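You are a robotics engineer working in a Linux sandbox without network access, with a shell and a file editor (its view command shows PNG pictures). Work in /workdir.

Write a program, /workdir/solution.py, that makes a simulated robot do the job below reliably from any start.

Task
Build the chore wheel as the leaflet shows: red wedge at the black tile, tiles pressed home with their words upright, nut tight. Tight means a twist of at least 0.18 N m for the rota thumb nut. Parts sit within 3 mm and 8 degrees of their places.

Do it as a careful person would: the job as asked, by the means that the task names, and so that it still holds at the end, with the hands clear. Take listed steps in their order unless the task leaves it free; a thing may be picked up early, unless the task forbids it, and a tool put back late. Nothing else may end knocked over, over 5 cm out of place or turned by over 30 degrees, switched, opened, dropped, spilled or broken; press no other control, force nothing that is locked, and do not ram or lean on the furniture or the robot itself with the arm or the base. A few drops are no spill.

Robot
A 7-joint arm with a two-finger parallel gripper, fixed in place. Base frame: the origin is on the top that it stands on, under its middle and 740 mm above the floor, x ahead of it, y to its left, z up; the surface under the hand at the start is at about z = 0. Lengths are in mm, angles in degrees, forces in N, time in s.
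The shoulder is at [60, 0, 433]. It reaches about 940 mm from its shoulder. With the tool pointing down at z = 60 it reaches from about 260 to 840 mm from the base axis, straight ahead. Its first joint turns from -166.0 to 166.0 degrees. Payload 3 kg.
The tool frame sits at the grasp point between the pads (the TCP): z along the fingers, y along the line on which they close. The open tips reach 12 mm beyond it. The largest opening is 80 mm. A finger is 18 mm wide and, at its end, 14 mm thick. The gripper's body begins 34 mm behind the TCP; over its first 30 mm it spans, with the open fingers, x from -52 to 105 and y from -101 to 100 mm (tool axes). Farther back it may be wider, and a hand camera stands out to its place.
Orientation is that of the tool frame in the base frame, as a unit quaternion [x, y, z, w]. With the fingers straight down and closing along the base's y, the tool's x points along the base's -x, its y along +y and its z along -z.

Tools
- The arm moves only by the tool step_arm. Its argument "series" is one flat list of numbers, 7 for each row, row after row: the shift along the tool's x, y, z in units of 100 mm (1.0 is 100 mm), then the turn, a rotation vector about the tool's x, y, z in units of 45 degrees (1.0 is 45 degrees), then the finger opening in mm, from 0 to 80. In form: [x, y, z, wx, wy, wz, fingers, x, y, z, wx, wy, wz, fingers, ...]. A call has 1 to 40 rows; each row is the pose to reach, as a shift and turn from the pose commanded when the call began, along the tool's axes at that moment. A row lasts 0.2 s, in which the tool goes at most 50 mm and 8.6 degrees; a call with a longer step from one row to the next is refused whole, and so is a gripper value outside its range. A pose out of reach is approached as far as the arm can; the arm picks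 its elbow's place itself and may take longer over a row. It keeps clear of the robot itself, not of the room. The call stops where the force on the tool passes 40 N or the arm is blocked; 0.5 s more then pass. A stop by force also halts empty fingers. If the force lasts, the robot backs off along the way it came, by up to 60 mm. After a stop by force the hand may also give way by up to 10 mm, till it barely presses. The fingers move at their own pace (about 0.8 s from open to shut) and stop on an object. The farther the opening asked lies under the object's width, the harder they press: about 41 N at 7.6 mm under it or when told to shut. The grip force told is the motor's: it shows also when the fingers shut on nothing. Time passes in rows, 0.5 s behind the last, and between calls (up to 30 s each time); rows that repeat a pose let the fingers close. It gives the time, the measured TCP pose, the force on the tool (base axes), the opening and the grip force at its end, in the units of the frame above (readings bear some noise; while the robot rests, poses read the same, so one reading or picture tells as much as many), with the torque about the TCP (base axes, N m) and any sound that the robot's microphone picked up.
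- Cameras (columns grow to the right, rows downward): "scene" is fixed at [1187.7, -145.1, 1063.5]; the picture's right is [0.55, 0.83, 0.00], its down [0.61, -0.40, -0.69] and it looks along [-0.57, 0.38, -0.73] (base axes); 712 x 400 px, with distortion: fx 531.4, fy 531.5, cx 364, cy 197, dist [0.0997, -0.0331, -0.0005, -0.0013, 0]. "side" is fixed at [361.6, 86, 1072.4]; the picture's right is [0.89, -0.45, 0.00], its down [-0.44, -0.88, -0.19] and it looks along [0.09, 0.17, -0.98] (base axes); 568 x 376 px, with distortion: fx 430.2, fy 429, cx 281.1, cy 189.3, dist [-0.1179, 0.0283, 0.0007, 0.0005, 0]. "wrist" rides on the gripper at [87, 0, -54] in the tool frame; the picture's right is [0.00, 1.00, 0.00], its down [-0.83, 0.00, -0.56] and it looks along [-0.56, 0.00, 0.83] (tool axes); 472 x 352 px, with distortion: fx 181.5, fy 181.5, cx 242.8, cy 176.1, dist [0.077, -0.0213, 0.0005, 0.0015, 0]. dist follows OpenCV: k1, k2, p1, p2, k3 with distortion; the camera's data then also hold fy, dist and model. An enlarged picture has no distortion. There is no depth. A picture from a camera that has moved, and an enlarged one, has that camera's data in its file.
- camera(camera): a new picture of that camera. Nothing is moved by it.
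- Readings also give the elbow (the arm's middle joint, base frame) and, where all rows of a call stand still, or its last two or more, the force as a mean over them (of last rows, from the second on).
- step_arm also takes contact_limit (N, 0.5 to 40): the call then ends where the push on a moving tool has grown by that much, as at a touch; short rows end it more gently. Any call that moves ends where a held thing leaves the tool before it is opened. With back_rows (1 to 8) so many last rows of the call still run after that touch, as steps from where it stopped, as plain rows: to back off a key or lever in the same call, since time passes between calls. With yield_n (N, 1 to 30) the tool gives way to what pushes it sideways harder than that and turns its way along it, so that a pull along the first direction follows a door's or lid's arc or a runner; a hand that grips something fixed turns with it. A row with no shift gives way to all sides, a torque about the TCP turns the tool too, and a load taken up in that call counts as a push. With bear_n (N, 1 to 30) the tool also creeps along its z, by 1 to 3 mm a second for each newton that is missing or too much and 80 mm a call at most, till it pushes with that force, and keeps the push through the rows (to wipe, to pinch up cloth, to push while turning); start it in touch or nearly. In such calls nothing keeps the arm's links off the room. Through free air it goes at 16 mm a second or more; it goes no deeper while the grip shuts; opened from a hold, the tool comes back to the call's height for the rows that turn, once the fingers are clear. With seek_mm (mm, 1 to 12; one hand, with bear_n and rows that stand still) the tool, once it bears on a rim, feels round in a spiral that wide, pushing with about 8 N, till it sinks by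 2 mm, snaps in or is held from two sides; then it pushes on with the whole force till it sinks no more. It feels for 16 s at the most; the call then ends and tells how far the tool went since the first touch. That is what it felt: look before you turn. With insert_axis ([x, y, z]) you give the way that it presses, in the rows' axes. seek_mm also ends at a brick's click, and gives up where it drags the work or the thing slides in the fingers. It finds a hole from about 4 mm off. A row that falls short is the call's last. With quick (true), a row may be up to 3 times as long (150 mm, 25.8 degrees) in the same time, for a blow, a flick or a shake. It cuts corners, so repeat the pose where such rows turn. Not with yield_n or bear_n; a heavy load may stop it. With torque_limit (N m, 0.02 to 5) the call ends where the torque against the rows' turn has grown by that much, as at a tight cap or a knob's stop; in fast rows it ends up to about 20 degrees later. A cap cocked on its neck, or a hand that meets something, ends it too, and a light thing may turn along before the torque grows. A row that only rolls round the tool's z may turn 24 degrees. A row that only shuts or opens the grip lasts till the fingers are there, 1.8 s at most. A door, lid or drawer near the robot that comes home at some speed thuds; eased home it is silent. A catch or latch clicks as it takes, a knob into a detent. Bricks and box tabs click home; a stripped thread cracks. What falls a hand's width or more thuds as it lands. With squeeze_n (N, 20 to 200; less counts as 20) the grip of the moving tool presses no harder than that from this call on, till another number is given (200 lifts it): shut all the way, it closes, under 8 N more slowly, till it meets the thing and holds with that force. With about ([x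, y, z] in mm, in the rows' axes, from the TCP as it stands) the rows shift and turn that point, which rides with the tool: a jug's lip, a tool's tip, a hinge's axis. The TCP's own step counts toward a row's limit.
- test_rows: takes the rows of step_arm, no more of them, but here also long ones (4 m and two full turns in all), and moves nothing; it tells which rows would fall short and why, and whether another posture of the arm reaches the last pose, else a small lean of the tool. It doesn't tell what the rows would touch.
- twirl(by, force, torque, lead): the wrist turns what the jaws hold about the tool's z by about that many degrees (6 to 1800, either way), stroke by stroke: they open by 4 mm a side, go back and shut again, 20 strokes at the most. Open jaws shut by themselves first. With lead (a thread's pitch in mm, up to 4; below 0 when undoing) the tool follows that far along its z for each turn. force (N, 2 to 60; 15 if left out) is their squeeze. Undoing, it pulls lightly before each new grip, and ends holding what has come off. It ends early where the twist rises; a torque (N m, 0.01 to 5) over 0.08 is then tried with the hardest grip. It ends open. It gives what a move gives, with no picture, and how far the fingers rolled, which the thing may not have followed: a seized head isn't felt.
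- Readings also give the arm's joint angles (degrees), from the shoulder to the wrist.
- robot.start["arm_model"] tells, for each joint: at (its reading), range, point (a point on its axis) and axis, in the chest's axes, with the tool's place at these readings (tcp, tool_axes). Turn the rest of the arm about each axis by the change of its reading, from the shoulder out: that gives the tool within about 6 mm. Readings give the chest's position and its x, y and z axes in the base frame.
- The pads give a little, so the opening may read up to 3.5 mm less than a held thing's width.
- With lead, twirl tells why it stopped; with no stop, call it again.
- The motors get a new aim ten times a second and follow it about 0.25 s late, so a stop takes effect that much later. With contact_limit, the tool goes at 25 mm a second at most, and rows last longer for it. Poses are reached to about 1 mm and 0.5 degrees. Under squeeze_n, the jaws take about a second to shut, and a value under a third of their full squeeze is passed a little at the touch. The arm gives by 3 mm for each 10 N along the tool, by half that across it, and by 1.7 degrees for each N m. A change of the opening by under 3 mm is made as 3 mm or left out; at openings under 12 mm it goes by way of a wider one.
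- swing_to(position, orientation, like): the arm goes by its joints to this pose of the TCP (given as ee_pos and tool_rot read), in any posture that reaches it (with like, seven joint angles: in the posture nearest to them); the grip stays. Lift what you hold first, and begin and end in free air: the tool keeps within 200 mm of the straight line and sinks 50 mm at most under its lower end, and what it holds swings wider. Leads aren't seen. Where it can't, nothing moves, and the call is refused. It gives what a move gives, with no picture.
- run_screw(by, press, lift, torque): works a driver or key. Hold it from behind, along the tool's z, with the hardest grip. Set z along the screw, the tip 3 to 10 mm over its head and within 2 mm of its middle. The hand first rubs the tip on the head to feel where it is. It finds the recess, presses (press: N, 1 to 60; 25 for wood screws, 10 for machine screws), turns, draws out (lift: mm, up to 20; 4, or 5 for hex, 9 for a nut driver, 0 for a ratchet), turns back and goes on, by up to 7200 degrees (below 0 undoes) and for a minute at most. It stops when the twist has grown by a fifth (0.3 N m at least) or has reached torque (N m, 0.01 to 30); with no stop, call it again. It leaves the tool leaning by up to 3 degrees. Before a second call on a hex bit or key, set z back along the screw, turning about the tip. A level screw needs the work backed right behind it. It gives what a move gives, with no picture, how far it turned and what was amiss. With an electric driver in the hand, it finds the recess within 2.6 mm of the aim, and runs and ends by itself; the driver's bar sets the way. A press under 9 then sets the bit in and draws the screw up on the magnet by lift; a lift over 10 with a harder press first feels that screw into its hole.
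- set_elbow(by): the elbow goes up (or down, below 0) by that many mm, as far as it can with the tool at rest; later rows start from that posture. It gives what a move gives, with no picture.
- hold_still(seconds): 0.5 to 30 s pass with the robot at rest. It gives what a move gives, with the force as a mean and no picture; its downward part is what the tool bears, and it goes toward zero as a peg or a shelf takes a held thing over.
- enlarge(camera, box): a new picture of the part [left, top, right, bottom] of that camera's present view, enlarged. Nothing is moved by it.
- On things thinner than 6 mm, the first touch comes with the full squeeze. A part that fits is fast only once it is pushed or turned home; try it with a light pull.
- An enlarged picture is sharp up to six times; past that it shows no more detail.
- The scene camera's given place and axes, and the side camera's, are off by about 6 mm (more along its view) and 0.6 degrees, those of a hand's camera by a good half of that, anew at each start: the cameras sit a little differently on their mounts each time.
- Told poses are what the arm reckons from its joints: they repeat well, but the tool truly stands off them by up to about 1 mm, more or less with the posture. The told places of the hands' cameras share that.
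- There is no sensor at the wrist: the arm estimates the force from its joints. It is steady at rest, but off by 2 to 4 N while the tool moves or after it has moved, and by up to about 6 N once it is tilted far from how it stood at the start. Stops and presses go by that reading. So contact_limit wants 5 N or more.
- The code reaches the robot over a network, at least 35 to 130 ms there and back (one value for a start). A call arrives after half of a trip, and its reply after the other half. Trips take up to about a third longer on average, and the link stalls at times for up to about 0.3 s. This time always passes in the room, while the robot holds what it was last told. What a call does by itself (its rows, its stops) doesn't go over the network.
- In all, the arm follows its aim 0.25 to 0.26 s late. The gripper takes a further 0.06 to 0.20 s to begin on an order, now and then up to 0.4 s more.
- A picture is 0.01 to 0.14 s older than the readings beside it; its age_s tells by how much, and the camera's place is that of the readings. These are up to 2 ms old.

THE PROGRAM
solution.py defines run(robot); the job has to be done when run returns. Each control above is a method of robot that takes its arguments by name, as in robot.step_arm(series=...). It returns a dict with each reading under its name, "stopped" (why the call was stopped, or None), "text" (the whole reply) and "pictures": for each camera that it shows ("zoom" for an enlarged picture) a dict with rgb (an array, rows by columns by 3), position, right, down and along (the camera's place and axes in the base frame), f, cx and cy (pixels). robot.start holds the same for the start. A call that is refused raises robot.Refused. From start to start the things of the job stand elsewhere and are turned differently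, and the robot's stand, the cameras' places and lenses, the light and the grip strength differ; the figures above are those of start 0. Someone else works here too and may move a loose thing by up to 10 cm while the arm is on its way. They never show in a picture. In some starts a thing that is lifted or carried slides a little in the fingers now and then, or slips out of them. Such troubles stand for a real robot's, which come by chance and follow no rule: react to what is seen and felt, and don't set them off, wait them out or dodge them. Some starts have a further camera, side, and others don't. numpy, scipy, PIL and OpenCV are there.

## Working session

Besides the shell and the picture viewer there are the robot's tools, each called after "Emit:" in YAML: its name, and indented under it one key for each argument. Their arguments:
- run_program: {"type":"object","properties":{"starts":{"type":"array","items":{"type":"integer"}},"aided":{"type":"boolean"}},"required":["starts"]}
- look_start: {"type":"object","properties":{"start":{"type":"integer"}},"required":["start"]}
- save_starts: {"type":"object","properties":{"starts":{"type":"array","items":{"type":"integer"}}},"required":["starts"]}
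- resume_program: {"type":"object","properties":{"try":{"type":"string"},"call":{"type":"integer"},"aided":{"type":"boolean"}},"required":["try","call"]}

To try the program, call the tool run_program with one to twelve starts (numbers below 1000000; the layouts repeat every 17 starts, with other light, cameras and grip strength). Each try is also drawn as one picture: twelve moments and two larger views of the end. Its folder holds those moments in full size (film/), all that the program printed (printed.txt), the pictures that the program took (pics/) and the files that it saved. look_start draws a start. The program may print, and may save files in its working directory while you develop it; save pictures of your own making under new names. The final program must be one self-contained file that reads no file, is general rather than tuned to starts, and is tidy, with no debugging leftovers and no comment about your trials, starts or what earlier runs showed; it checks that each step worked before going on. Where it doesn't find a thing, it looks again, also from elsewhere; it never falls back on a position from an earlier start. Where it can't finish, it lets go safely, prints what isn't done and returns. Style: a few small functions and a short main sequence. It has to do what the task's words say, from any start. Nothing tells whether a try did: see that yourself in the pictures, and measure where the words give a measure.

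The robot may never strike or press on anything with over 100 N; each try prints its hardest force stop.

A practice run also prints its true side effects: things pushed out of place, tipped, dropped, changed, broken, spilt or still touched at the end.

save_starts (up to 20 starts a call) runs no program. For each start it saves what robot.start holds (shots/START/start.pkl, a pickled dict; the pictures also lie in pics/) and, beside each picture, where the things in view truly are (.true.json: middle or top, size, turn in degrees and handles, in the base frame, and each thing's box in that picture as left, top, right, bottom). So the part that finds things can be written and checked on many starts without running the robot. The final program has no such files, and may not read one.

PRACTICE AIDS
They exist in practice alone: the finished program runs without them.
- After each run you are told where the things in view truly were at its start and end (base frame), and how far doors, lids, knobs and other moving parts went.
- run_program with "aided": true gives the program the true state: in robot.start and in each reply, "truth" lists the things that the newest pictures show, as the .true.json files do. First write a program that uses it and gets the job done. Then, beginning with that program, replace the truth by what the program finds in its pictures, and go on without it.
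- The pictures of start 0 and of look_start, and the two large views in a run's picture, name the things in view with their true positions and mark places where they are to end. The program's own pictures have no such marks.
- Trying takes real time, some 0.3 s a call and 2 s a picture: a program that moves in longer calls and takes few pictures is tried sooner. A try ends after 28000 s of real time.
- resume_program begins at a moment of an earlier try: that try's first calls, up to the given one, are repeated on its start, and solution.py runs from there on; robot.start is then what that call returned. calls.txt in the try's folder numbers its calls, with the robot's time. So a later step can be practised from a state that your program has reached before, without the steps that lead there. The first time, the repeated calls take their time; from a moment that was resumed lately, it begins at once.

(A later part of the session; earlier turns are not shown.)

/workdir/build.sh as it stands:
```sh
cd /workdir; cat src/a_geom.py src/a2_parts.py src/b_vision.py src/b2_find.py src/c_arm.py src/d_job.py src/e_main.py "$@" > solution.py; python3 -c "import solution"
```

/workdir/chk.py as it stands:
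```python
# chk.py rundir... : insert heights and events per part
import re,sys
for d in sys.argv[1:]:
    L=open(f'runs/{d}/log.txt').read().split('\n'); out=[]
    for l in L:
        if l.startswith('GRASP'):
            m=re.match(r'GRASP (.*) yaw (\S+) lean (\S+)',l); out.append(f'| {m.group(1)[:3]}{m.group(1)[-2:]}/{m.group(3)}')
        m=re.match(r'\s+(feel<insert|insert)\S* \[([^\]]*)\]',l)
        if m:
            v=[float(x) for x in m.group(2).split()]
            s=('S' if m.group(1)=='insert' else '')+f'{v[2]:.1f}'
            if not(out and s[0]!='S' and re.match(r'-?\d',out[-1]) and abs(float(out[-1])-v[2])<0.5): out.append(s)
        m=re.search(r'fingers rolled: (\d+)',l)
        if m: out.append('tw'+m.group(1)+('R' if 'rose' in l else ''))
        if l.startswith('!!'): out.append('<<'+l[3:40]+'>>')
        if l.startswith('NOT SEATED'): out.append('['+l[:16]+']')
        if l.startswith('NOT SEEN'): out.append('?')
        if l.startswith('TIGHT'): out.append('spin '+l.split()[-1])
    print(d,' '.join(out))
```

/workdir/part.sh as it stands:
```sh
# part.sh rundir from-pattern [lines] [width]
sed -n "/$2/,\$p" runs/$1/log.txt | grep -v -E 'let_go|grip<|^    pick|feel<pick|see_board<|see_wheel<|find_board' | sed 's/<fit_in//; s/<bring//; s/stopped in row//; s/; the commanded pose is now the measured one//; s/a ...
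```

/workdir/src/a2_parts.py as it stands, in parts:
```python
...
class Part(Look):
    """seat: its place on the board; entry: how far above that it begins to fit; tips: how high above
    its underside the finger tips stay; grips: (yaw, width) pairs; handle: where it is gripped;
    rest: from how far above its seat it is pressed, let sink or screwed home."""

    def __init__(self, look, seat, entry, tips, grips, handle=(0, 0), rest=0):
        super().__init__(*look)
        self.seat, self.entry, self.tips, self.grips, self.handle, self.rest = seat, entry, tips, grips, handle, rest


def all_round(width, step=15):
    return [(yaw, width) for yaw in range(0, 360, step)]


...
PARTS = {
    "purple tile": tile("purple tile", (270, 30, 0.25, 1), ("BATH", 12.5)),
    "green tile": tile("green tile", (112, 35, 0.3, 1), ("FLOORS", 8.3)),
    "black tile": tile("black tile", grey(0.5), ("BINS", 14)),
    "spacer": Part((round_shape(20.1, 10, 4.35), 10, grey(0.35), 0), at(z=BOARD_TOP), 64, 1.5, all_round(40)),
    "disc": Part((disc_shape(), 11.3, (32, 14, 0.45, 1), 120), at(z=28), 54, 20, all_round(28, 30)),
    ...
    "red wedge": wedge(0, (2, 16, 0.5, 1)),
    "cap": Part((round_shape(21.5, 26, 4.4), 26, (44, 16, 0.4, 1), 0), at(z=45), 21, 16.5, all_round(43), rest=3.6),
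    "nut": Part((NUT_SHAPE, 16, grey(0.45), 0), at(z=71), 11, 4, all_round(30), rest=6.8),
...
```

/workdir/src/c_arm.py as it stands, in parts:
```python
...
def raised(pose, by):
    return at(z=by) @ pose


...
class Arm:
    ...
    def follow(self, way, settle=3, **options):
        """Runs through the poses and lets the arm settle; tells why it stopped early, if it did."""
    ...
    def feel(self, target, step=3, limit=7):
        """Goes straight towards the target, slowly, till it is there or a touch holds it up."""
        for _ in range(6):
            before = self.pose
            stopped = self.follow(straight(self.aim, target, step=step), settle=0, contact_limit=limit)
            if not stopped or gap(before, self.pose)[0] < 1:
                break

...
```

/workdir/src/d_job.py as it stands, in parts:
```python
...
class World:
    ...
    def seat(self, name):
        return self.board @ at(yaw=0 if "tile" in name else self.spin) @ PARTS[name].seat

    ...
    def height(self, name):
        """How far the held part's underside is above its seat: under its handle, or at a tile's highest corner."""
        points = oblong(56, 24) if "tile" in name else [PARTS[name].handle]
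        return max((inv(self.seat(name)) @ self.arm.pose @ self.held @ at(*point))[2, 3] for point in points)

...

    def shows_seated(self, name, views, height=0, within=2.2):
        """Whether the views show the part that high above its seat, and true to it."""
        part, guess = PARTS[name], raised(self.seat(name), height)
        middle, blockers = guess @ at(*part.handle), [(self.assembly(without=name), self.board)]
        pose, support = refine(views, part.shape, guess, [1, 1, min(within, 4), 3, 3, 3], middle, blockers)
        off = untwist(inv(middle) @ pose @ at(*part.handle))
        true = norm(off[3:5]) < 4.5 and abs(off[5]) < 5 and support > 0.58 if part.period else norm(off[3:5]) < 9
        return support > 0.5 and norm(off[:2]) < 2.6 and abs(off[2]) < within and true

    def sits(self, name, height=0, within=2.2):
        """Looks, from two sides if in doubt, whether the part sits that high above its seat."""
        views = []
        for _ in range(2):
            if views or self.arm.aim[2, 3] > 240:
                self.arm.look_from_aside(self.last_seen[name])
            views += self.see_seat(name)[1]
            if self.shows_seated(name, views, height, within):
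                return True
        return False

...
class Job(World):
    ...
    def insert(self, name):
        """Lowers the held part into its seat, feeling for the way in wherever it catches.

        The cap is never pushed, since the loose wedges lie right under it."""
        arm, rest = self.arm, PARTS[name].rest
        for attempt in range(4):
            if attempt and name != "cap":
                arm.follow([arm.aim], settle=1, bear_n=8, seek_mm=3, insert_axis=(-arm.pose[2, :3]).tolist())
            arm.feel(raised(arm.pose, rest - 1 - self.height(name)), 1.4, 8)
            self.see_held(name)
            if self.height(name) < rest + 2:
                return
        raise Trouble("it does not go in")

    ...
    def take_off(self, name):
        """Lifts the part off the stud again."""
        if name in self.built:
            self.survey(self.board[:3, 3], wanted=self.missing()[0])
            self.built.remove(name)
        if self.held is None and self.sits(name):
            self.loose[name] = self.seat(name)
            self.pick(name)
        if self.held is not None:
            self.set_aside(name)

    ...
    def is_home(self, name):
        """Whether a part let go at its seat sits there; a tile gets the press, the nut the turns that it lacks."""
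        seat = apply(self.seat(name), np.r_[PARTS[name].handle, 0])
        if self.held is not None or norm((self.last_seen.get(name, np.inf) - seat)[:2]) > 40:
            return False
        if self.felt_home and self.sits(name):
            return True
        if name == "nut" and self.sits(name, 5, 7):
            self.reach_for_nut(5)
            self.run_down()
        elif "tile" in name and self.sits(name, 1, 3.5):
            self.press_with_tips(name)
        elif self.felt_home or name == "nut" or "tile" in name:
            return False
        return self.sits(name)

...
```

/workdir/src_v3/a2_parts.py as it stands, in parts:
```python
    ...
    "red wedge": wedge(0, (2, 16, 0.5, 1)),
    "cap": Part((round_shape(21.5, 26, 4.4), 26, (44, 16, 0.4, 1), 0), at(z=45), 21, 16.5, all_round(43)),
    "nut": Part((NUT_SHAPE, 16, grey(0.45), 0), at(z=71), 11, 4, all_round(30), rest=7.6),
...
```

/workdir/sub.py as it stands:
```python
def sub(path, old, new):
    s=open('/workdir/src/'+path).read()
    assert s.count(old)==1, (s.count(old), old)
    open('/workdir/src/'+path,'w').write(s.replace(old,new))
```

```bash
cd /workdir && python3 - <<'EOF'
from sub import sub
sub('d_job.py','''        The cap is never pushed, since the loose wedges lie right under it."""
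        arm, rest = self.arm, PARTS[name].rest
        for attempt in range(4):
            if attempt and name != "cap":
                arm.follow([arm.aim], settle=1, bear_n=8, seek_mm=3, insert_axis=(-arm.pose[2, :3]).tolist())
            arm.feel(raised(arm.pose, rest - 1 - self.height(name)), 1.4, 8)
''','''        The cap grips the hub and would shake the wheel, so it is only pushed straight, firmer each time."""
        arm, rest = self.arm, PARTS[name].rest
        for attempt in range(4):
            firmer = attempt if name == "cap" else 0
            if attempt and not firmer:
                arm.follow([arm.aim], settle=1, bear_n=8, seek_mm=3, insert_axis=(-arm.pose[2, :3]).tolist())
            arm.feel(raised(arm.pose, rest - 1 - 1.2 * firmer - self.height(name)), 1.4, 8 + 3 * firmer)
''')
sub('a2_parts.py','''21, 16.5, all_round(43), rest=3.6),''','''21, 16.5, all_round(43)),''')
sub('a2_parts.py','''rest: from how far above its seat it is pressed, let sink or screwed home."""''','''rest: from how far above its seat it is pressed or screwed home."""''')
sub('d_job.py','''    def shows_seated(self, name, views, height=0, within=2.2):
        """Whether the views show the part that high above its seat, and true to it."""
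        part, guess = PARTS[name], raised(self.seat(name), height)
''','''    def shows_seated(self, name, views, slack=0):
        """Whether the views show the part true to its seat, and at most the slack above it."""
        part, guess, within = PARTS[name], raised(self.seat(name), slack / 2), 2.2 + slack / 2
''')
sub('d_job.py','''    def sits(self, name, height=0, within=2.2):
        """Looks, from two sides if in doubt, whether the part sits that high above its seat."""''','''    def sits(self, name, slack=0):
        """Looks, from two sides if in doubt, whether the part sits in its seat."""''')
sub('d_job.py','''self.shows_seated(name, views, height, within):''','''self.shows_seated(name, views, slack):''')
sub('d_job.py','''        if self.held is None and self.sits(name):
            self.loose[name] = self.seat(name)''','''        if self.held is None and self.sits(name, 4):
            self.loose[name] = self.seat(name)''')
sub('d_job.py','''        """Whether a part let go at its seat sits there; a tile gets the press, the nut the turns that it lacks."""''','''        """Whether a part let go at its seat sits there; a tile gets the press, the nut the turns that it lacks.

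        A cap that is a little high is left for the nut to draw down."""''')
sub('d_job.py','''        if name == "nut" and self.sits(name, 5, 7):''','''        if name == "cap":
            return self.sits(name, 4)
        if name == "nut" and self.sits(name, 10):''')
sub('d_job.py','''self.sits(name, 1, 3.5):''','''self.sits(name, 2.5):''')
EOF
sh build.sh src/z_log.py && python3 -c "import solution"
```

```text
(no output)
```

Emit:
run_program:
  starts: [63,66,67,68,70,72,74,81]

```text
start 63: the program ran to its end; ended at 749 s after 397 calls; force stops 0; side effects: none; picture: runs/041_start63/film.png
truly, at the start (base frame, mm): rota board middle [251.0, -242.0, 41.0], turned -97.0 degrees; nylon spacer middle [188.0, -23.0, 9.0], turned 90.0 degrees; rota disc middle [315.0, 45.0, 23.0], turned -90.0 degrees; hub cap middle [188.0, 113.0, 17.0], turned 90.0 degrees; red room wedge middle [184.0, -486.0, 17.0], turned -90.0 degrees; yellow room wedge middle [346.0, -486.0, 17.0], turned -90.0 degrees; blue room wedge middle [265.0, -486.0, 17.0], turned -90.0 degrees; rota thumb nut middle [188.0, 45.0, 12.0], turned 90.0 degrees; black bins tile middle [179.0, -596.0, 13.0], turned 0.0 degrees; green floors tile middle [351.0, -596.0, 13.0], turned 0.0 degrees; purple bath tile middle [265.0, -596.0, 13.0], turned 0.0 degrees; chore wheel leaflet middle [543.0, -284.0, 133.0], turned -87.0 degrees; hulled strawberry middle [740.0, -400.0, 187.0], turned 90.0 degrees; hulled strawberry middle [790.0, -400.0, 187.0], turned 90.0 degrees; blue network plug middle [447.0, -568.0, 7.0], turned 113.0 degrees; grey piece tray middle [265.0, -526.0, 6.0], turned -90.0 degrees
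truly, at the end (base frame, mm): rota board middle [255.0, -237.0, 41.0], turned -100.0 degrees; nylon spacer middle [235.0, -233.0, 23.0], turned -10.0 degrees; rota disc middle [235.0, -233.0, 47.0], turned -101.0 degrees; hub cap middle [234.0, -233.0, 60.0], turned 19.0 degrees; red room wedge middle [274.0, -241.0, 46.0], turned -101.0 degrees; yellow room wedge middle [208.0, -263.0, 46.0], turned 138.0 degrees; blue room wedge middle [221.0, -195.0, 46.0], turned 18.0 degrees; rota thumb nut middle [235.0, -233.0, 81.0], turned 54.0 degrees; black bins tile middle [331.0, -251.0, 27.0], turned -100.0 degrees; green floors tile middle [149.0, -313.0, 27.0], turned -100.0 degrees; purple bath tile middle [183.0, -128.0, 27.0], turned -101.0 degrees; chore wheel leaflet middle [543.0, -284.0, 133.0], turned -87.0 degrees; grey piece tray middle [265.0, -526.0, 6.0], turned -90.0 degrees; grey disc tray middle [270.0, 45.0, 6.0], turned -90.0 degrees; blue network plug middle [447.0, -568.0, 7.0], turned 113.0 degrees; blue network plug middle [447.0, -608.0, 7.0], turned -61.0 degrees
blue wedge - the arm fell short
blue wedge - the arm fell short
The chore wheel is built and its nut is tight.

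start 66: the program ran to its end; ended at 738 s after 369 calls; force stops 0; side effects: none; picture: runs/041_start66/film.png
truly, at the start (base frame, mm): rota board middle [261.0, -383.0, 41.0], turned -86.0 degrees; nylon spacer middle [188.0, -173.0, 9.0], turned 90.0 degrees; rota disc middle [315.0, -105.0, 23.0], turned -90.0 degrees; hub cap middle [188.0, -37.0, 17.0], turned 90.0 degrees; red room wedge middle [190.0, -635.0, 17.0], turned -90.0 degrees; yellow room wedge middle [352.0, -635.0, 17.0], turned -90.0 degrees; blue room wedge middle [271.0, -635.0, 17.0], turned -90.0 degrees; rota thumb nut middle [188.0, -105.0, 12.0], turned 90.0 degrees; black bins tile middle [184.0, -745.0, 13.0], turned 0.0 degrees; green floors tile middle [356.0, -745.0, 13.0], turned 0.0 degrees; purple bath tile middle [270.0, -745.0, 13.0], turned 0.0 degrees; grey piece tray middle [270.0, -675.0, 6.0], turned -90.0 degrees
truly, at the end (base frame, mm): rota board middle [261.0, -382.0, 41.0], turned -86.0 degrees; nylon spacer middle [241.0, -384.0, 23.0], turned 79.0 degrees; rota disc middle [240.0, -383.0, 47.0], turned -86.0 degrees; hub cap middle [241.0, -384.0, 58.0], turned -39.0 degrees; red room wedge middle [281.0, -380.0, 46.0], turned -86.0 degrees; yellow room wedge middle [223.0, -420.0, 46.0], turned 154.0 degrees; blue room wedge middle [218.0, -350.0, 46.0], turned 35.0 degrees; rota thumb nut middle [241.0, -383.0, 79.0], turned 18.0 degrees; black bins tile middle [338.0, -377.0, 27.0], turned -86.0 degrees; green floors tile middle [177.0, -482.0, 27.0], turned -86.0 degrees; purple bath tile middle [165.0, -294.0, 27.0], turned -86.0 degrees; chore wheel leaflet middle [519.0, -397.0, 133.0], turned -89.0 degrees; grey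 disc tray middle [270.0, -105.0, 6.0], turned -90.0 degrees; grey piece tray middle [270.0, -675.0, 6.0], turned -90.0 degrees; blue network plug middle [447.0, -718.0, 7.0], turned 113.0 degrees
The chore wheel is built and its nut is tight.

start 67: the program ran to its end; ended at 733 s after 342 calls; force stops 0; side effects: none; picture: runs/041_start67/film.png
truly, at the start (base frame, mm): rota board middle [315.0, -248.0, 41.0], turned -90.0 degrees; nylon spacer middle [235.0, -30.0, 9.0], turned 87.0 degrees; rota disc middle [366.0, 32.0, 23.0], turned -93.0 degrees; hub cap middle [243.0, 106.0, 17.0], turned 87.0 degrees; red room wedge middle [240.0, -483.0, 17.0], turned -90.0 degrees; yellow room wedge middle [402.0, -482.0, 17.0], turned -90.0 degrees; blue room wedge middle [321.0, -482.0, 17.0], turned -90.0 degrees; rota thumb nut middle [239.0, 38.0, 12.0], turned 87.0 degrees; black bins tile middle [235.0, -593.0, 13.0], turned 0.0 degrees; green floors tile middle [407.0, -592.0, 13.0], turned 0.0 degrees; purple bath tile middle [321.0, -592.0, 13.0], turned 0.0 degrees; chore wheel leaflet middle [584.0, -226.0, 133.0], turned -92.0 degrees; grey piece tray middle [321.0, -522.0, 6.0], turned -90.0 degrees; blue network plug middle [497.0, -568.0, 7.0], turned 113.0 degrees; grey disc tray middle [321.0, 34.0, 6.0], turned -93.0 degrees
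truly, at the end (base frame, mm): rota board middle [315.0, -247.0, 41.0], turned -90.0 degrees; nylon spacer middle [294.0, -247.0, 23.0], turned -48.0 degrees; rota disc middle [294.0, -247.0, 47.0], turned -91.0 degrees; hub cap middle [294.0, -247.0, 58.0], turned -106.0 degrees; red room wedge middle [334.0, -248.0, 46.0], turned -91.0 degrees; yellow room wedge middle [274.0, -281.0, 46.0], turned 149.0 degrees; blue room wedge middle [275.0, -212.0, 46.0], turned 29.0 degrees; rota thumb nut middle [295.0, -247.0, 79.0], turned -124.0 degrees; black bins tile middle [392.0, -248.0, 27.0], turned -90.0 degrees; green floors tile middle [224.0, -341.0, 27.0], turned -90.0 degrees; purple bath tile middle [225.0, -153.0, 27.0], turned -90.0 degrees; chore wheel leaflet middle [584.0, -226.0, 133.0], turned -92.0 degrees; grey piece tray middle [321.0, -522.0, 6.0], turned -90.0 degrees; grey disc tray middle [321.0, 34.0, 6.0], turned -93.0 degrees; blue network plug middle [497.0, -568.0, 7.0], turned 113.0 degrees; blue network plug middle [497.0, -608.0, 7.0], turned -61.0 degrees
purple tile - the fingers missed it
The chore wheel is built and its nut is tight.

start 68: the program ran to its end; ended at 802 s after 396 calls; force stops 0; side effects: none; picture: runs/041_start68/film.png
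truly, at the start (base frame, mm): rota board middle [387.0, 317.0, 41.0], turned -4.0 degrees; nylon spacer middle [173.0, 238.0, 9.0], turned 180.0 degrees; rota disc middle [105.0, 365.0, 23.0], turned 0.0 degrees; hub cap middle [37.0, 238.0, 17.0], turned 180.0 degrees; red room wedge middle [629.0, 241.0, 17.0], turned -4.0 degrees; yellow room wedge middle [640.0, 403.0, 17.0], turned -4.0 degrees; blue room wedge middle [635.0, 322.0, 17.0], turned -4.0 degrees; rota thumb nut middle [105.0, 238.0, 12.0], turned 180.0 degrees; black bins tile middle [739.0, 228.0, 13.0], turned 86.0 degrees; green floors tile middle [750.0, 400.0, 13.0], turned 86.0 degrees; purple bath tile middle [745.0, 314.0, 13.0], turned 86.0 degrees; grey piece tray middle [675.0, 319.0, 6.0], turned -4.0 degrees; chore wheel leaflet middle [364.0, 619.0, 133.0], turned 1.0 degrees; blue network plug middle [718.0, 496.0, 7.0], turned -157.0 degrees
truly, at the end (base frame, mm): rota board middle [389.0, 317.0, 41.0], turned -3.0 degrees; nylon spacer middle [388.0, 296.0, 23.0], turned 84.0 degrees; rota disc middle [387.0, 297.0, 47.0], turned -2.0 degrees; hub cap middle [387.0, 297.0, 58.0], turned 134.0 degrees; red room wedge middle [388.0, 337.0, 46.0], turned -3.0 degrees; yellow room wedge middle [421.0, 275.0, 46.0], turned -122.0 degrees; blue room wedge middle [351.0, 277.0, 46.0], turned 118.0 degrees; rota thumb nut middle [387.0, 297.0, 79.0], turned 90.0 degrees; black bins tile middle [393.0, 393.0, 27.0], turned -3.0 degrees; green floors tile middle [477.0, 221.0, 27.0], turned -3.0 degrees; purple bath tile middle [289.0, 232.0, 27.0], turned -3.0 degrees; chore wheel leaflet middle [364.0, 619.0, 133.0], turned 1.0 degrees; grey disc tray middle [105.0, 320.0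, 6.0], turned 0.0 degrees; grey piece tray middle [675.0, 319.0, 6.0], turned -4.0 degrees; blue network plug middle [718.0, 496.0, 7.0], turned -157.0 degrees; blue network plug middle [758.0, 496.0, 7.0], turned 29.0 degrees
The chore wheel is built and its nut is tight.

start 70: the program ran to its end; ended at 675 s after 358 calls; force stops 0; side effects: none; picture: runs/041_start70/film.png
truly, at the start (base frame, mm): rota board middle [383.0, 291.0, 41.0], turned -4.0 degrees; nylon spacer middle [174.0, 244.0, 9.0], turned -177.0 degrees; rota disc middle [100.0, 368.0, 23.0], turned 3.0 degrees; hub cap middle [38.0, 238.0, 17.0], turned -177.0 degrees; red room wedge middle [632.0, 234.0, 17.0], turned 1.0 degrees; yellow room wedge middle [629.0, 395.0, 17.0], turned 1.0 degrees; blue room wedge middle [631.0, 314.0, 17.0], turned 1.0 degrees; rota thumb nut middle [106.0, 241.0, 12.0], turned -177.0 degrees; black bins tile middle [742.0, 230.0, 13.0], turned 91.0 degrees; green floors tile middle [739.0, 402.0, 13.0], turned 91.0 degrees; purple bath tile middle [741.0, 316.0, 13.0], turned 91.0 degrees; grey disc tray middle [102.0, 323.0, 6.0], turned 3.0 degrees; chore wheel leaflet middle [446.0, 587.0, 133.0], turned 2.0 degrees
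truly, at the end (base frame, mm): rota board middle [382.0, 291.0, 41.0], turned -4.0 degrees; nylon spacer middle [380.0, 271.0, 23.0], turned 104.0 degrees; rota disc middle [380.0, 270.0, 47.0], turned -3.0 degrees; hub cap middle [380.0, 270.0, 60.0], turned 135.0 degrees; red room wedge middle [383.0, 310.0, 46.0], turned -3.0 degrees; yellow room wedge middle [414.0, 249.0, 46.0], turned -124.0 degrees; blue room wedge middle [345.0, 252.0, 46.0], turned 117.0 degrees; rota thumb nut middle [380.0, 271.0, 81.0], turned 180.0 degrees; black bins tile middle [387.0, 368.0, 27.0], turned -4.0 degrees; green floors tile middle [470.0, 195.0, 27.0], turned -4.0 degrees; purple bath tile middle [282.0, 207.0, 27.0], turned -4.0 degrees; chore wheel leaflet middle [446.0, 587.0, 133.0], turned 2.0 degrees; grey disc tray middle [102.0, 323.0, 6.0], turned 3.0 degrees; grey piece tray middle [671.0, 315.0, 6.0], turned 1.0 degrees; blue network plug middle [718.0, 496.0, 7.0], turned -157.0 degrees
The chore wheel is built and its nut is tight.

start 72: the program ran to its end; ended at 678 s after 364 calls; force stops 0; side effects: none; picture: runs/041_start72/film.png
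truly, at the start (base frame, mm): rota board middle [393.0, 310.0, 41.0], turned -1.0 degrees; nylon spacer middle [183.0, 237.0, 9.0], turned -177.0 degrees; rota disc middle [108.0, 360.0, 23.0], turned 3.0 degrees; hub cap middle [47.0, 230.0, 17.0], turned -177.0 degrees; red room wedge middle [635.0, 239.0, 17.0], turned 0.0 degrees; yellow room wedge middle [635.0, 401.0, 17.0], turned 0.0 degrees; blue room wedge middle [635.0, 320.0, 17.0], turned 0.0 degrees; rota thumb nut middle [115.0, 234.0, 12.0], turned -177.0 degrees; black bins tile middle [745.0, 234.0, 13.0], turned 90.0 degrees; green floors tile middle [745.0, 406.0, 13.0], turned 90.0 degrees; purple bath tile middle [745.0, 320.0, 13.0], turned 90.0 degrees; grey piece tray middle [675.0, 320.0, 6.0], turned 0.0 degrees
truly, at the end (base frame, mm): rota board middle [391.0, 308.0, 41.0], turned -1.0 degrees; nylon spacer middle [391.0, 289.0, 23.0], turned 108.0 degrees; rota disc middle [390.0, 288.0, 47.0], turned -1.0 degrees; hub cap middle [391.0, 287.0, 60.0], turned 140.0 degrees; red room wedge middle [391.0, 328.0, 46.0], turned -1.0 degrees; yellow room wedge middle [425.0, 267.0, 46.0], turned -121.0 degrees; blue room wedge middle [355.0, 268.0, 46.0], turned 119.0 degrees; rota thumb nut middle [390.0, 288.0, 81.0], turned -166.0 degrees; black bins tile middle [391.0, 385.0, 27.0], turned -1.0 degrees; green floors tile middle [484.0, 217.0, 27.0], turned -1.0 degrees; purple bath tile middle [296.0, 219.0, 27.0], turned 0.0 degrees; grey disc tray middle [111.0, 316.0, 6.0], turned 3.0 degrees; grey piece tray middle [675.0, 320.0, 6.0], turned 0.0 degrees; chore wheel leaflet middle [439.0, 614.0, 133.0], turned 2.0 degrees; blue network plug middle [718.0, 496.0, 7.0], turned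 -157.0 degrees
The chore wheel is built and its nut is tight.

start 74: the program ran to its end; ended at 777 s after 389 calls; force stops 0; side effects: none; picture: runs/041_start74/film.png
truly, at the start (base frame, mm): rota board middle [298.0, 303.0, 41.0], turned -3.0 degrees; nylon spacer middle [73.0, 238.0, 9.0], turned 180.0 degrees; rota disc middle [5.0, 365.0, 23.0], turned 0.0 degrees; hub cap middle [-63.0, 238.0, 17.0], turned -180.0 degrees; red room wedge middle [535.0, 239.0, 17.0], turned 0.0 degrees; yellow room wedge middle [535.0, 401.0, 17.0], turned 0.0 degrees; blue room wedge middle [535.0, 320.0, 17.0], turned 0.0 degrees; black bins tile middle [645.0, 234.0, 13.0], turned 90.0 degrees; green floors tile middle [645.0, 406.0, 13.0], turned 90.0 degrees; purple bath tile middle [645.0, 320.0, 13.0], turned 90.0 degrees; chore wheel leaflet middle [304.0, 575.0, 133.0], turned 0.0 degrees; grey piece tray middle [575.0, 320.0, 6.0], turned 0.0 degrees; blue network plug middle [618.0, 497.0, 7.0], turned -157.0 degrees; blue network plug middle [658.0, 497.0, 7.0], turned 29.0 degrees; yellow network plug middle [682.0, 497.0, 7.0], turned -96.0 degrees; hulled strawberry middle [450.0, 790.0, 187.0], turned 180.0 degrees
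truly, at the end (base frame, mm): rota board middle [296.0, 302.0, 41.0], turned -3.0 degrees; nylon spacer middle [295.0, 283.0, 23.0], turned 86.0 degrees; rota disc middle [295.0, 282.0, 47.0], turned -1.0 degrees; hub cap middle [295.0, 282.0, 58.0], turned 130.0 degrees; red room wedge middle [297.0, 322.0, 49.0], turned -2.0 degrees; yellow room wedge middle [330.0, 261.0, 46.0], turned -122.0 degrees; blue room wedge middle [260.0, 262.0, 46.0], turned 119.0 degrees; rota thumb nut middle [295.0, 282.0, 79.0], turned 84.0 degrees; black bins tile middle [301.0, 379.0, 27.0], turned -3.0 degrees; green floors tile middle [385.0, 207.0, 27.0], turned -3.0 degrees; purple bath tile middle [197.0, 218.0, 27.0], turned -3.0 degrees; chore wheel leaflet middle [304.0, 575.0, 133.0], turned 0.0 degrees; grey piece tray middle [575.0, 320.0, 6.0], turned 0.0 degrees; grey disc tray middle [5.0, 320.0, 6.0], turned 0.0 degrees; blue network plug middle [618.0, 497.0, 7.0], turned -157.0 degrees; blue network plug middle [658.0, 497.0, 7.0], turned 29.0 degrees
blue wedge - it slipped out of the fingers
red wedge - it slipped out of the fingers
The chore wheel is built and its nut is tight.

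start 81: the program ran to its end; ended at 767 s after 363 calls; force stops 0; side effects: none; picture: runs/041_start81/film.png
truly, at the start (base frame, mm): rota board middle [293.0, 293.0, 41.0], turned 8.0 degrees; nylon spacer middle [74.0, 242.0, 9.0], turned -177.0 degrees; rota disc middle [-2.0, 365.0, 23.0], turned 3.0 degrees; hub cap middle [-62.0, 234.0, 17.0], turned -177.0 degrees; red room wedge middle [535.0, 239.0, 17.0], turned 0.0 degrees; yellow room wedge middle [535.0, 401.0, 17.0], turned 0.0 degrees; blue room wedge middle [535.0, 320.0, 17.0], turned 0.0 degrees; rota thumb nut middle [6.0, 238.0, 12.0], turned -177.0 degrees; black bins tile middle [645.0, 234.0, 13.0], turned 90.0 degrees; green floors tile middle [645.0, 406.0, 13.0], turned 90.0 degrees; purple bath tile middle [645.0, 320.0, 13.0], turned 90.0 degrees; grey piece tray middle [575.0, 320.0, 6.0], turned 0.0 degrees; chore wheel leaflet middle [269.0, 590.0, 133.0], turned 5.0 degrees; blue network plug middle [618.0, 496.0, 7.0], turned -157.0 degrees; blue network plug middle [658.0, 496.0, 7.0], turned 29.0 degrees
truly, at the end (base frame, mm): rota board middle [291.0, 293.0, 41.0], turned 7.0 degrees; nylon spacer middle [293.0, 273.0, 23.0], turned 113.0 degrees; rota disc middle [293.0, 272.0, 47.0], turned 7.0 degrees; hub cap middle [293.0, 272.0, 58.0], turned 149.0 degrees; red room wedge middle [288.0, 312.0, 46.0], turned 7.0 degrees; yellow room wedge middle [330.0, 257.0, 46.0], turned -113.0 degrees; blue room wedge middle [262.0, 248.0, 46.0], turned 127.0 degrees; rota thumb nut middle [293.0, 273.0, 79.0], turned 79.0 degrees; black bins tile middle [281.0, 369.0, 27.0], turned 8.0 degrees; green floors tile middle [396.0, 216.0, 27.0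], turned 8.0 degrees; purple bath tile middle [209.0, 191.0, 27.0], turned 8.0 degrees; chore wheel leaflet middle [269.0, 590.0, 133.0], turned 5.0 degrees; grey piece tray middle [575.0, 320.0, 6.0], turned 0.0 degrees; grey disc tray middle [1.0, 320.0, 6.0], turned 3.0 degrees; blue network plug middle [618.0, 496.0, 7.0], turned -157.0 degrees
purple tile - the fingers met something
The chore wheel is built and its nut is tight.
```

```bash
cd /workdir && python3 chk.py $(ls runs | grep ^041) | cut -c1-420; for s in 63 70 72 66 74; do echo == $s; sh part.sh 041_start$s "GRASP cap yaw .* lean 0" 400 200 | grep -E "feel<insert|see_held<insert|shows_seated<sits|rolled|SEATED" | cut -c1-260 | head -22; done
```

```text
041_start63 | purle/20 5.0 S0.5 0.2 | grele/0 5.2 S2.1 2.2 | blale/0 1.3 | spaer/47 11.4 -0.2 | dissc/0 1.3 -0.3 | bluge/0 <<blue wedge - the arm fell short>> <<blue wedge - the arm fell short>> | bluge/0 0.6 | yelge/0 0.5 | redge/0 0.1 | capap/33 | capap/0 1.4 | nutut/47 | nutut/0 7.2 tw1070 tw659R tw29R spin -1.1 <<The chore wheel is built and its nut >>
041_start66 | purle/0 2.0 | grele/20 4.7 1.4 | blale/0 4.8 3.2 | spaer/42 11.1 0.0 | dissc/0 39.6 S0.2 0.2 | bluge/0 5.8 S-0.1 -0.2 | yelge/0 0.3 | redge/0 -0.1 | capap/47 | capap/0 2.1 0.3 | nutut/40 | nutut/0 7.3 tw1040 tw900 tw209R tw1R spin 0.4 <<The chore wheel is built and its nut >>
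041_start67 | purle/0 <<purple tile - the fingers missed it>> | purle/0 1.8 | grele/0 1.6 | blale/0 1.5 | spaer/42 49.8 S0.1 0.1 | dissc/0 39.0 -0.1 | bluge/0 0.5 | yelge/0 0.1 | redge/0 -0.0 | capap/0 0.2 | nutut/0 7.2 tw1060 tw900 tw205R tw89R spin -0.7 <<The chore wheel is built and its nut >>
041_start68 ? | purle/0 2.0 | grele/20 1.6 | blale/0 1.7 | spaer/42 48.9 S-0.5 -0.5 | dissc/0 39.0 S-0.7 -0.8 | bluge/0 5.2 -0.1 | yelge/0 0.0 | redge/0 4.6 S-0.8 -0.9 | capap/47 | capap/0 10.2 2.5 0.9 ? ? ? ? ? ? ? ? ? | nutut/47 | nutut/0 7.3 tw1050 tw900 tw209R tw81R spin 1.4 <<The chore wheel is built and its nut >>
041_start70 | purle/0 1.7 | grele/20 3.8 1.3 | blale/0 1.5 | spaer/42 10.9 -0.4 | dissc/0 1.9 -0.1 | bluge/0 0.5 | yelge/0 -0.0 | redge/0 0.1 | capap/33 | capap/0 1.5 | nutut/47 | nutut/0 7.1 tw1050 tw671R tw22R spin 0.4 <<The chore wheel is built and its nut >>
041_start72 | purle/0 2.6 | grele/20 1.4 | blale/0 1.5 | spaer/42 11.9 0.2 | dissc/0 1.6 -0.2 | bluge/0 5.6 S-1.1 -1.1 | yelge/0 0.2 | redge/0 0.3 | capap/47 | capap/0 9.3 1.4 | nutut/47 | nutut/0 7.2 tw1050 tw645R tw48R spin -0.2 <<The chore wheel is built and its nut >>
041_start74 | purle/33 1.7 | grele/0 2.0 | blale/0 1.4 | spaer/47 49.5 0.1 | dissc/0 2.0 -0.3 | bluge/0 <<blue wedge - it slipped out of the fi>> | bluge/0 0.4 | yelge/0 4.5 0.3 | redge/0 <<red wedge - it slipped out of the fin>> | redge/0 0.1 | capap/47 | capap/0 19.6 1.8 | nutut/47 | nutut/0 7.5 tw1050 tw900 tw241R tw2R spin 1.8 <<The chore wheel is built and its nut >>
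041_start81 | purle/20 <<purple tile - the fingers met somethi>> | purle/20 1.8 0.7 | grele/0 2.0 | blale/0 2.9 | spaer/47 11.3 4.7 | dissc/0 1.4 -0.1 | bluge/0 0.7 | yelge/0 0.6 | redge/0 0.3 | capap/40 | capap/0 0.1 | nutut/47 | nutut/0 7.1 tw1050 tw900 tw208R tw116R spin -0.2 <<The chore wheel is built and its nut >>
== 63
    feel<insert [ 0.14 -0.39  1.38  0.09 -0.27 29.98] F [-0.2, -1.5, 2.0] w 42.5 j [11, 20, -16, -63] t 504.7  19: touch
    feel<insert [ 0.2  -0.38  1.38  0.3  -0.42 29.98] F [1.9, -1.5, 6.6] w 42.5 j [12, 20, -16, -63] t 505.7 
  [145] see_held<insert [ 0.09  0.02 -0.07  0.1  -0.6   0.07] 0.86
  [146] see_held<insert [ 0.13  0.   -0.08  0.1  -0.72  1.62] 0.86
  [149] shows_seated<sits<is_home [ 0.4  -0.48  1.55  1.2  -0.68 -0.43] 0.81
SEATED cap spin -1.2 t 511.1
    feel<insert [ -0.18   0.16   7.25   0.28  -0.17 -14.92] F [-1.2, 0.3, 2.3] w 29.2 j [-28, 96, 13, -74] t 563.9  6: touch
    feel<insert [ -0.18   0.16   7.25   0.28  -0.17 -14.92] F [-0.9, 0.5, 5.4] w 29.2 j [-28, 96, 13, -74] t 564.8 
  [165] see_held<insert [ 0.35 -0.09 -0.02  0.3  -0.09  0.  ] 0.59
  [166] see_held<insert [ 0.99 -0.02 -0.48  0.28  0.25  0.45] 0.6
    twirl<run_down [ 233.  -237.1   93.4] F [0.5, -0.8, -0.4] w 45.6 j [-14, 95, 6, 95] t 631.7 fingers rolled: 1070.0 | strokes: 7
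    twirl<run_down [ 235. -234.   92.] F [-0.3, -1.8, -0.1] w 45.9 j [20, 46, -12, 19] t 692.8 fingers rolled: 659.0 | strokes: 7 | stopped: the twist at the wrist rose to the torque asked for
  [169] shows_seated<sits<is_home [-0.39 -1.18  4.5  -0.07 -2.1  -1.61] 0.69
  [172] shows_seated<sits<is_home [ 0.38 -0.09  1.75 -0.2   0.79 -0.81] 0.67
SEATED nut spin -1.1 t 702.8
    twirl<tighten [ 235.2 -234.3   87.6] F [-1.1, -0.6, 0.8] w 45.2 j [14, 28, -13, 7] t 727.4 fingers rolled: 29.0 | strokes: 2 | stopped: the twist at the wrist rose to the torque asked for
  [177] shows_seated<sits<tighten [-0.05 -1.56  4.99  0.46 -4.56 -2.42] 0.69
  [180] shows_seated<sits<tighten [ 0.17 -0.16  1.51 -0.16  0.9  -0.05] 0.67
SEATED nut spin -1.1 t 742.9
== 70
    feel<insert [  0.02  -0.29   1.5    0.28   0.12 -44.79] F [0.3, 1.9, 1.6] w 41.5 j [0, -3, 2, -45] t 436.1  19: touch
    feel<insert [  0.09  -0.29   1.5    0.34  -0.03 -44.79] F [0.7, 3.1, 5.5] w 41.5 j [0, -3, 2, -45] t 437.0 
  [120] see_held<insert [ 0.05  0.03 -0.07  0.13 -0.43  0.01] 0.9
  [121] see_held<insert [ 0.07  0.03 -0.09  0.13 -0.51  0.01] 0.9
  [124] shows_seated<sits<is_home [ 0.44 -0.31  1.4   0.88 -0.53 -0.  ] 0.81
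SEATED cap spin 0.4 t 442.6
    feel<insert [ -0.19  -0.28   7.13   0.2   -0.12 -74.89] F [2.9, 2.1, 1.0] w 29.5 j [-5, 20, 7, -17] t 495.1  6: touch
    feel<insert [ -0.19  -0.28   7.13   0.2   -0.12 -74.89] F [2.5, 1.9, 3.6] w 29.5 j [-5, 20, 7, -17] t 495.9 
  [140] see_held<insert [ 0.05  0.1  -0.02 -0.07 -0.48 -0.  ] 0.72
  [141] see_held<insert [ 0.02  0.1  -0.   -0.11 -0.6  -0.  ] 0.72
    twirl<run_down [380.5 271.6  92.2] F [2.0, 1.0, -2.9] w 45.5 j [-17, 51, 12, 111] t 560.8 fingers rolled: 1050.0 | strokes: 7
    twirl<run_down [380.5 271.6  89.3] F [0.4, 0.9, -0.6] w 46.0 j [-1, 16, 5, 37] t 619.8 fingers rolled: 671.0 | strokes: 6 | stopped: the twist at the wrist rose to the torque asked for
  [144] shows_seated<sits<is_home [-0.93 -0.87  3.46  0.48  0.01  0.39] 0.75
  [147] shows_seated<sits<is_home [-0.12  0.38  1.01  1.86  0.54  1.02] 0.72
SEATED nut spin 0.3 t 630.2
    twirl<tighten [380.6 271.2  86.8] F [1.9, 1.2, -0.9] w 46.0 j [-4, 23, 5, 8] t 654.0 fingers rolled: 22.0 | strokes: 2 | stopped: the twist at the wrist rose to the torque asked for
  [152] shows_seated<sits<tighten [-1.31 -1.57  4.12 -0.58 -0.44 -1.31] 0.76
  [155] shows_seated<sits<tighten [-0.02  0.1   1.21  1.41  0.77 -0.08] 0.71
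SEATED nut spin 0.4 t 668.7
== 72
    feel<insert [  0.27  -0.03   9.28   0.37   0.28 -44.86] F [0.2, 0.4, -0.3] w 41.1 j [-6, 28, 7, -75] t 420.1  15: touch
    feel<insert [  0.17  -0.02   9.28   0.37   0.28 -44.86] F [0.1, -0.7, 2.0] w 41.1 j [-6, 28, 7, -75] t 421.6  5: touch
  [122] see_held<insert [ 0.14  0.02 -0.17  0.13 -0.52  0.03] 0.83
  [123] see_held<insert [ 0.21  0.01 -0.22  0.16 -0.58  0.35] 0.82
    feel<insert [  0.54   0.08   1.44   0.92   0.36 -44.89] F [-1.5, 0.9, 2.2] w 41.1 j [-5, 28, 6, -75] t 424.4  9: touch
    feel<insert [  0.57   0.02   1.44   1.03   0.31 -44.89] F [-1.1, -0.4, 10.1] w 41.1 j [-5, 28, 6, -76] t 425.5 
  [124] see_held<insert [-0.01 -0.01 -0.01  0.12  0.02  0.02] 0.85
  [125] see_held<insert [-0.01 -0.    0.    0.16  0.01  0.29] 0.85
  [128] shows_seated<sits<is_home [ 0.32 -0.29  1.69  1.08 -0.38  0.44] 0.72
SEATED cap spin 5.9 t 430.8
    feel<insert [  0.31  -0.28   7.2    0.02  -0.25 -75.21] F [-2.5, -2.2, 4.1] w 28.5 j [-24, 52, 16, -41] t 497.1 
  [148] see_held<insert [ 0.49 -0.03  0.27 -0.03 -0.51 -0.01] 0.63
  [149] see_held<insert [ 0.62 -0.03  0.19 -0.06 -0.59 -0.06] 0.63
    twirl<run_down [390.1 288.3  90.8] F [2.8, 0.5, 1.5] w 44.8 j [-21, 49, 16, 112] t 561.0 fingers rolled: 1050.0 | strokes: 7
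    twirl<run_down [389.8 287.8  87.2] F [-1.1, 1.3, 0.3] w 44.8 j [-1, 10, 8, 32] t 620.4 fingers rolled: 645.0 | strokes: 6 | stopped: the twist at the wrist rose to the torque asked for
  [152] shows_seated<sits<is_home [-1.64 -1.27  4.55  0.1  -0.19  0.24] 0.7
  [155] shows_seated<sits<is_home [ 0.13 -0.23  2.    1.26  0.65  0.66] 0.66
SEATED nut spin -0.2 t 630.4
    twirl<tighten [389.8 288.1  87.3] F [0.7, 0.4, -0.2] w 46.2 j [-4, 16, 7, 2] t 656.1 fingers rolled: 48.0 | strokes: 2 | stopped: the twist at the wrist rose to the torque asked for
  [160] shows_seated<sits<tighten [-1.47 -1.53  4.49 -0.57 -0.99  0.43] 0.7
  [163] shows_seated<sits<tighten [ 0.19 -0.31  2.03  1.04  0.61  0.03] 0.66
SEATED nut spin -0.2 t 671.8
== 66
    feel<insert [  0.36   0.11   2.12  -0.04  -0.21 -44.82] F [1.0, 1.6, 6.3] w 41.2 j [-2, 13, 3, 37] t 433.9 
  [124] see_held<insert [ 0.08  0.05 -0.05  0.19 -0.24  0.11] 0.81
  [125] see_held<insert [ 0.09  0.03 -0.05  0.25 -0.27  1.33] 0.81
    feel<insert [  1.07  -0.04   0.27  -0.27  -0.43 -45.1 ] F [0.3, 2.0, 6.0] w 41.2 j [-2, 13, 3, 37] t 435.1 
  [126] see_held<insert [-0.01  0.   -0.   -0.01 -0.02  0.13] 0.8
  [127] see_held<insert [ 0.03 -0.03 -0.03  0.06  0.01  1.46] 0.82
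  [130] shows_seated<sits<is_home [ 1.01 -0.02 -0.18 -0.36 -0.84 -1.83] 0.72
SEATED cap spin 4.8 t 441.2
    feel<insert [-0.57 -0.11  7.26  0.06 -0.19 29.89] F [-0.7, 0.9, -0.1] w 28.8 j [-1, 3, 6, 4] t 517.9  6: touch
    feel<insert [-0.57 -0.11  7.26  0.06 -0.19 29.89] F [-0.8, 0.9, -0.1] w 28.8 j [-1, 3, 6, 4] t 519.2  2: touch
  [150] see_held<insert [-0.05 -0.09  0.07  0.13 -0.54  0.  ] 0.73
  [151] see_held<insert [-0.17 -0.05  0.17  0.25 -0.72 -0.33] 0.73
    twirl<run_down [ 241.5 -383.3   91.5] F [-0.4, 1.6, -1.6] w 44.8 j [-30, 63, 19, 101] t 583.1 fingers rolled: 1040.0 | strokes: 7
    twirl<run_down [ 241.3 -382.9   86.8] F [0.2, 1.5, -0.2] w 44.8 j [-32, 66, 21, 99] t 645.7 fingers rolled: 900.0 | strokes: 6
    twirl<run_down [ 241.1 -382.7   85. ] F [0.1, 0.4, -1.2] w 44.8 j [-4, 15, 6, -61] t 680.8 fingers rolled: 209.0 | strokes: 4 | stopped: the twist at the wrist rose to the torque asked for
  [154] shows_seated<sits<is_home [-1.96 -0.83  2.75 -0.96  0.24  0.37] 0.7
  [157] shows_seated<sits<is_home [-0.4   0.01 -0.21  0.75  2.3  -1.28] 0.65
SEATED nut spin 0.4 t 691.6
    twirl<tighten [ 241.7 -383.8   87.2] F [1.3, 0.2, -0.9] w 45.6 j [-3, 15, 5, 2] t 715.8 fingers rolled: 1.0 | strokes: 2 | stopped: the twist at the wrist rose to the torque asked for
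  [162] shows_seated<sits<tighten [-2.1  -0.91  2.91 -0.28 -0.07 -0.31] 0.67
  [165] shows_seated<sits<tighten [-0.09  0.04 -0.25  1.39  0.43  0.02] 0.62
SEATED nut spin 0.4 t 731.0
== 74
    feel<insert [  0.34  -0.68  19.62   0.21  -0.01 -44.83] F [1.3, 0.1, -0.3] w 41.2 j [1, 26, -1, -60] t 492.9  7: touch
    feel<insert [ -0.     0.44   1.82   0.36   0.05 -44.67] F [-0.1, -1.4, 6.0] w 41.2 j [4, 26, -4, -60] t 496.5 
  [149] see_held<insert [ 0.08 -0.   -0.11  0.13 -0.83  0.03] 0.9
  [150] see_held<insert [ 0.11  0.   -0.13  0.14 -0.9   0.45] 0.9
  [153] shows_seated<sits<is_home [-0.   -0.2   2.01  1.18 -0.67  1.05] 0.8
SEATED cap spin 1.9 t 502.0
    feel<insert [ -0.41  -0.14   7.47   0.3   -0.12 -89.96] F [-0.2, -1.2, 3.2] w 28.6 j [-15, 62, 8, -41] t 554.6  6: touch
    feel<insert [ -0.37  -0.16   7.47   0.37  -0.29 -89.96] F [0.3, -0.9, 5.2] w 28.6 j [-15, 62, 8, -41] t 555.6 
  [169] see_held<insert [-0.1  -0.14  0.18 -0.05 -0.58  0.12] 0.69
  [170] see_held<insert [-0.53 -0.17  0.5  -0.11 -1.11  1.58] 0.7
    twirl<run_down [296.  282.2  91.2] F [0.9, -1.6, -0.9] w 44.9 j [-11, 62, 6, 108] t 621.1 fingers rolled: 1050.0 | strokes: 7
    twirl<run_down [295.6 282.7  87.7] F [0.6, -0.8, 0.0] w 44.9 j [-7, 65, 3, 106] t 684.7 fingers rolled: 900.0 | strokes: 6
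    twirl<run_down [295.1 281.8  86.1] F [1.6, 0.0, 0.0] w 44.5 j [0, -5, -3, -4] t 722.5 fingers rolled: 241.0 | strokes: 4 | stopped: the twist at the wrist rose to the torque asked for
  [173] shows_seated<sits<is_home [-1.22 -1.53  2.55  0.28  0.08 -0.06] 0.73
  [176] shows_seated<sits<is_home [0.02 0.16 0.03 1.61 0.76 0.  ] 0.72
SEATED nut spin 1.8 t 732.2
    twirl<tighten [296.3 282.9  87.4] F [-0.8, -1.0, 0.4] w 45.8 j [-1, -14, -2, 23] t 756.2 fingers rolled: 2.0 | strokes: 2 | stopped: the twist at the wrist rose to the torque asked for
  [181] shows_seated<sits<tighten [-1.33 -1.29  2.48 -0.12  0.14 -0.06] 0.73
  [184] shows_seated<sits<tighten [0.14 0.13 0.29 1.52 0.57 0.69] 0.71
SEATED nut spin 1.8 t 771.0
```

```bash
cd /workdir && awk '$2>425 && $2<446' runs/041_start70/calls.txt | tr '\n' ';'; grep -h -c "" runs/041_start70/state.txt; for d in runs/041_* runs/038_* runs/039_*; do sed -n '/GRASP cap/,/GRASP nut/p' $d/log.txt | grep -o "heard.*" | head -3; done; sh part.sh 041_start74 "SEATED cap" 60 150 | grep -E "shows_seated|WEDGES|SEATED"; cat runs/041_start70/pics/$(ls runs/041_start70/pics | grep json | tail -1) | head -c 600
```

```text
280 428.1 s step_arm;281 428.2 s enlarge;282 428.5 s enlarge;283 428.7 s enlarge;284 428.8 s enlarge;285 431.3 s step_arm;286 436.1 s step_arm;287 437.0 s step_arm;288 437.1 s enlarge;289 438.8 s step_arm;290 439.6 s step_arm;291 441.2 s step_arm;292 442.6 s step_arm;293 442.6 s enlarge;294 442.7 s enlarge;295 443.3 s enlarge;296 443.4 s enlarge;297 444.9 s test_rows;11
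SEATED cap spin 1.9 t 502.0
  [156] shows_seated<wedges_sit [-0.12  0.14  0.32 -1.03 -1.51  0.24] 0.83
  [157] shows_seated<wedges_sit [-0.06  0.26  0.49 -1.25  0.82 -0.79] 0.83
  [158] shows_seated<wedges_sit [-0.18  0.41  0.26  0.3   1.03  1.18] 0.88
WEDGES True ['nut']
  [173] shows_seated<sits<is_home [-1.22 -1.53  2.55  0.28  0.08 -0.06] 0.73
  [176] shows_seated<sits<is_home [0.02 0.16 0.03 1.61 0.76 0.  ] 0.72
SEATED nut spin 1.8 t 732.2
  [181] shows_seated<sits<tighten [-1.33 -1.29  2.48 -0.12  0.14 -0.06] 0.73
  [184] shows_seated<sits<tighten [0.14 0.13 0.29 1.52 0.57 0.69] 0.71
SEATED nut spin 1.8 t 771.0
{"position": [446.9, 216.1, 203.6], "right": [-0.6435, -0.7654, 0.0005], "down": [-0.6355, 0.5348, 0.5569], "along": [-0.4265, 0.358, -0.8307], "f": 494.2, "cx": 239.7, "cy": 159.8, "age_s": 0.038}
```

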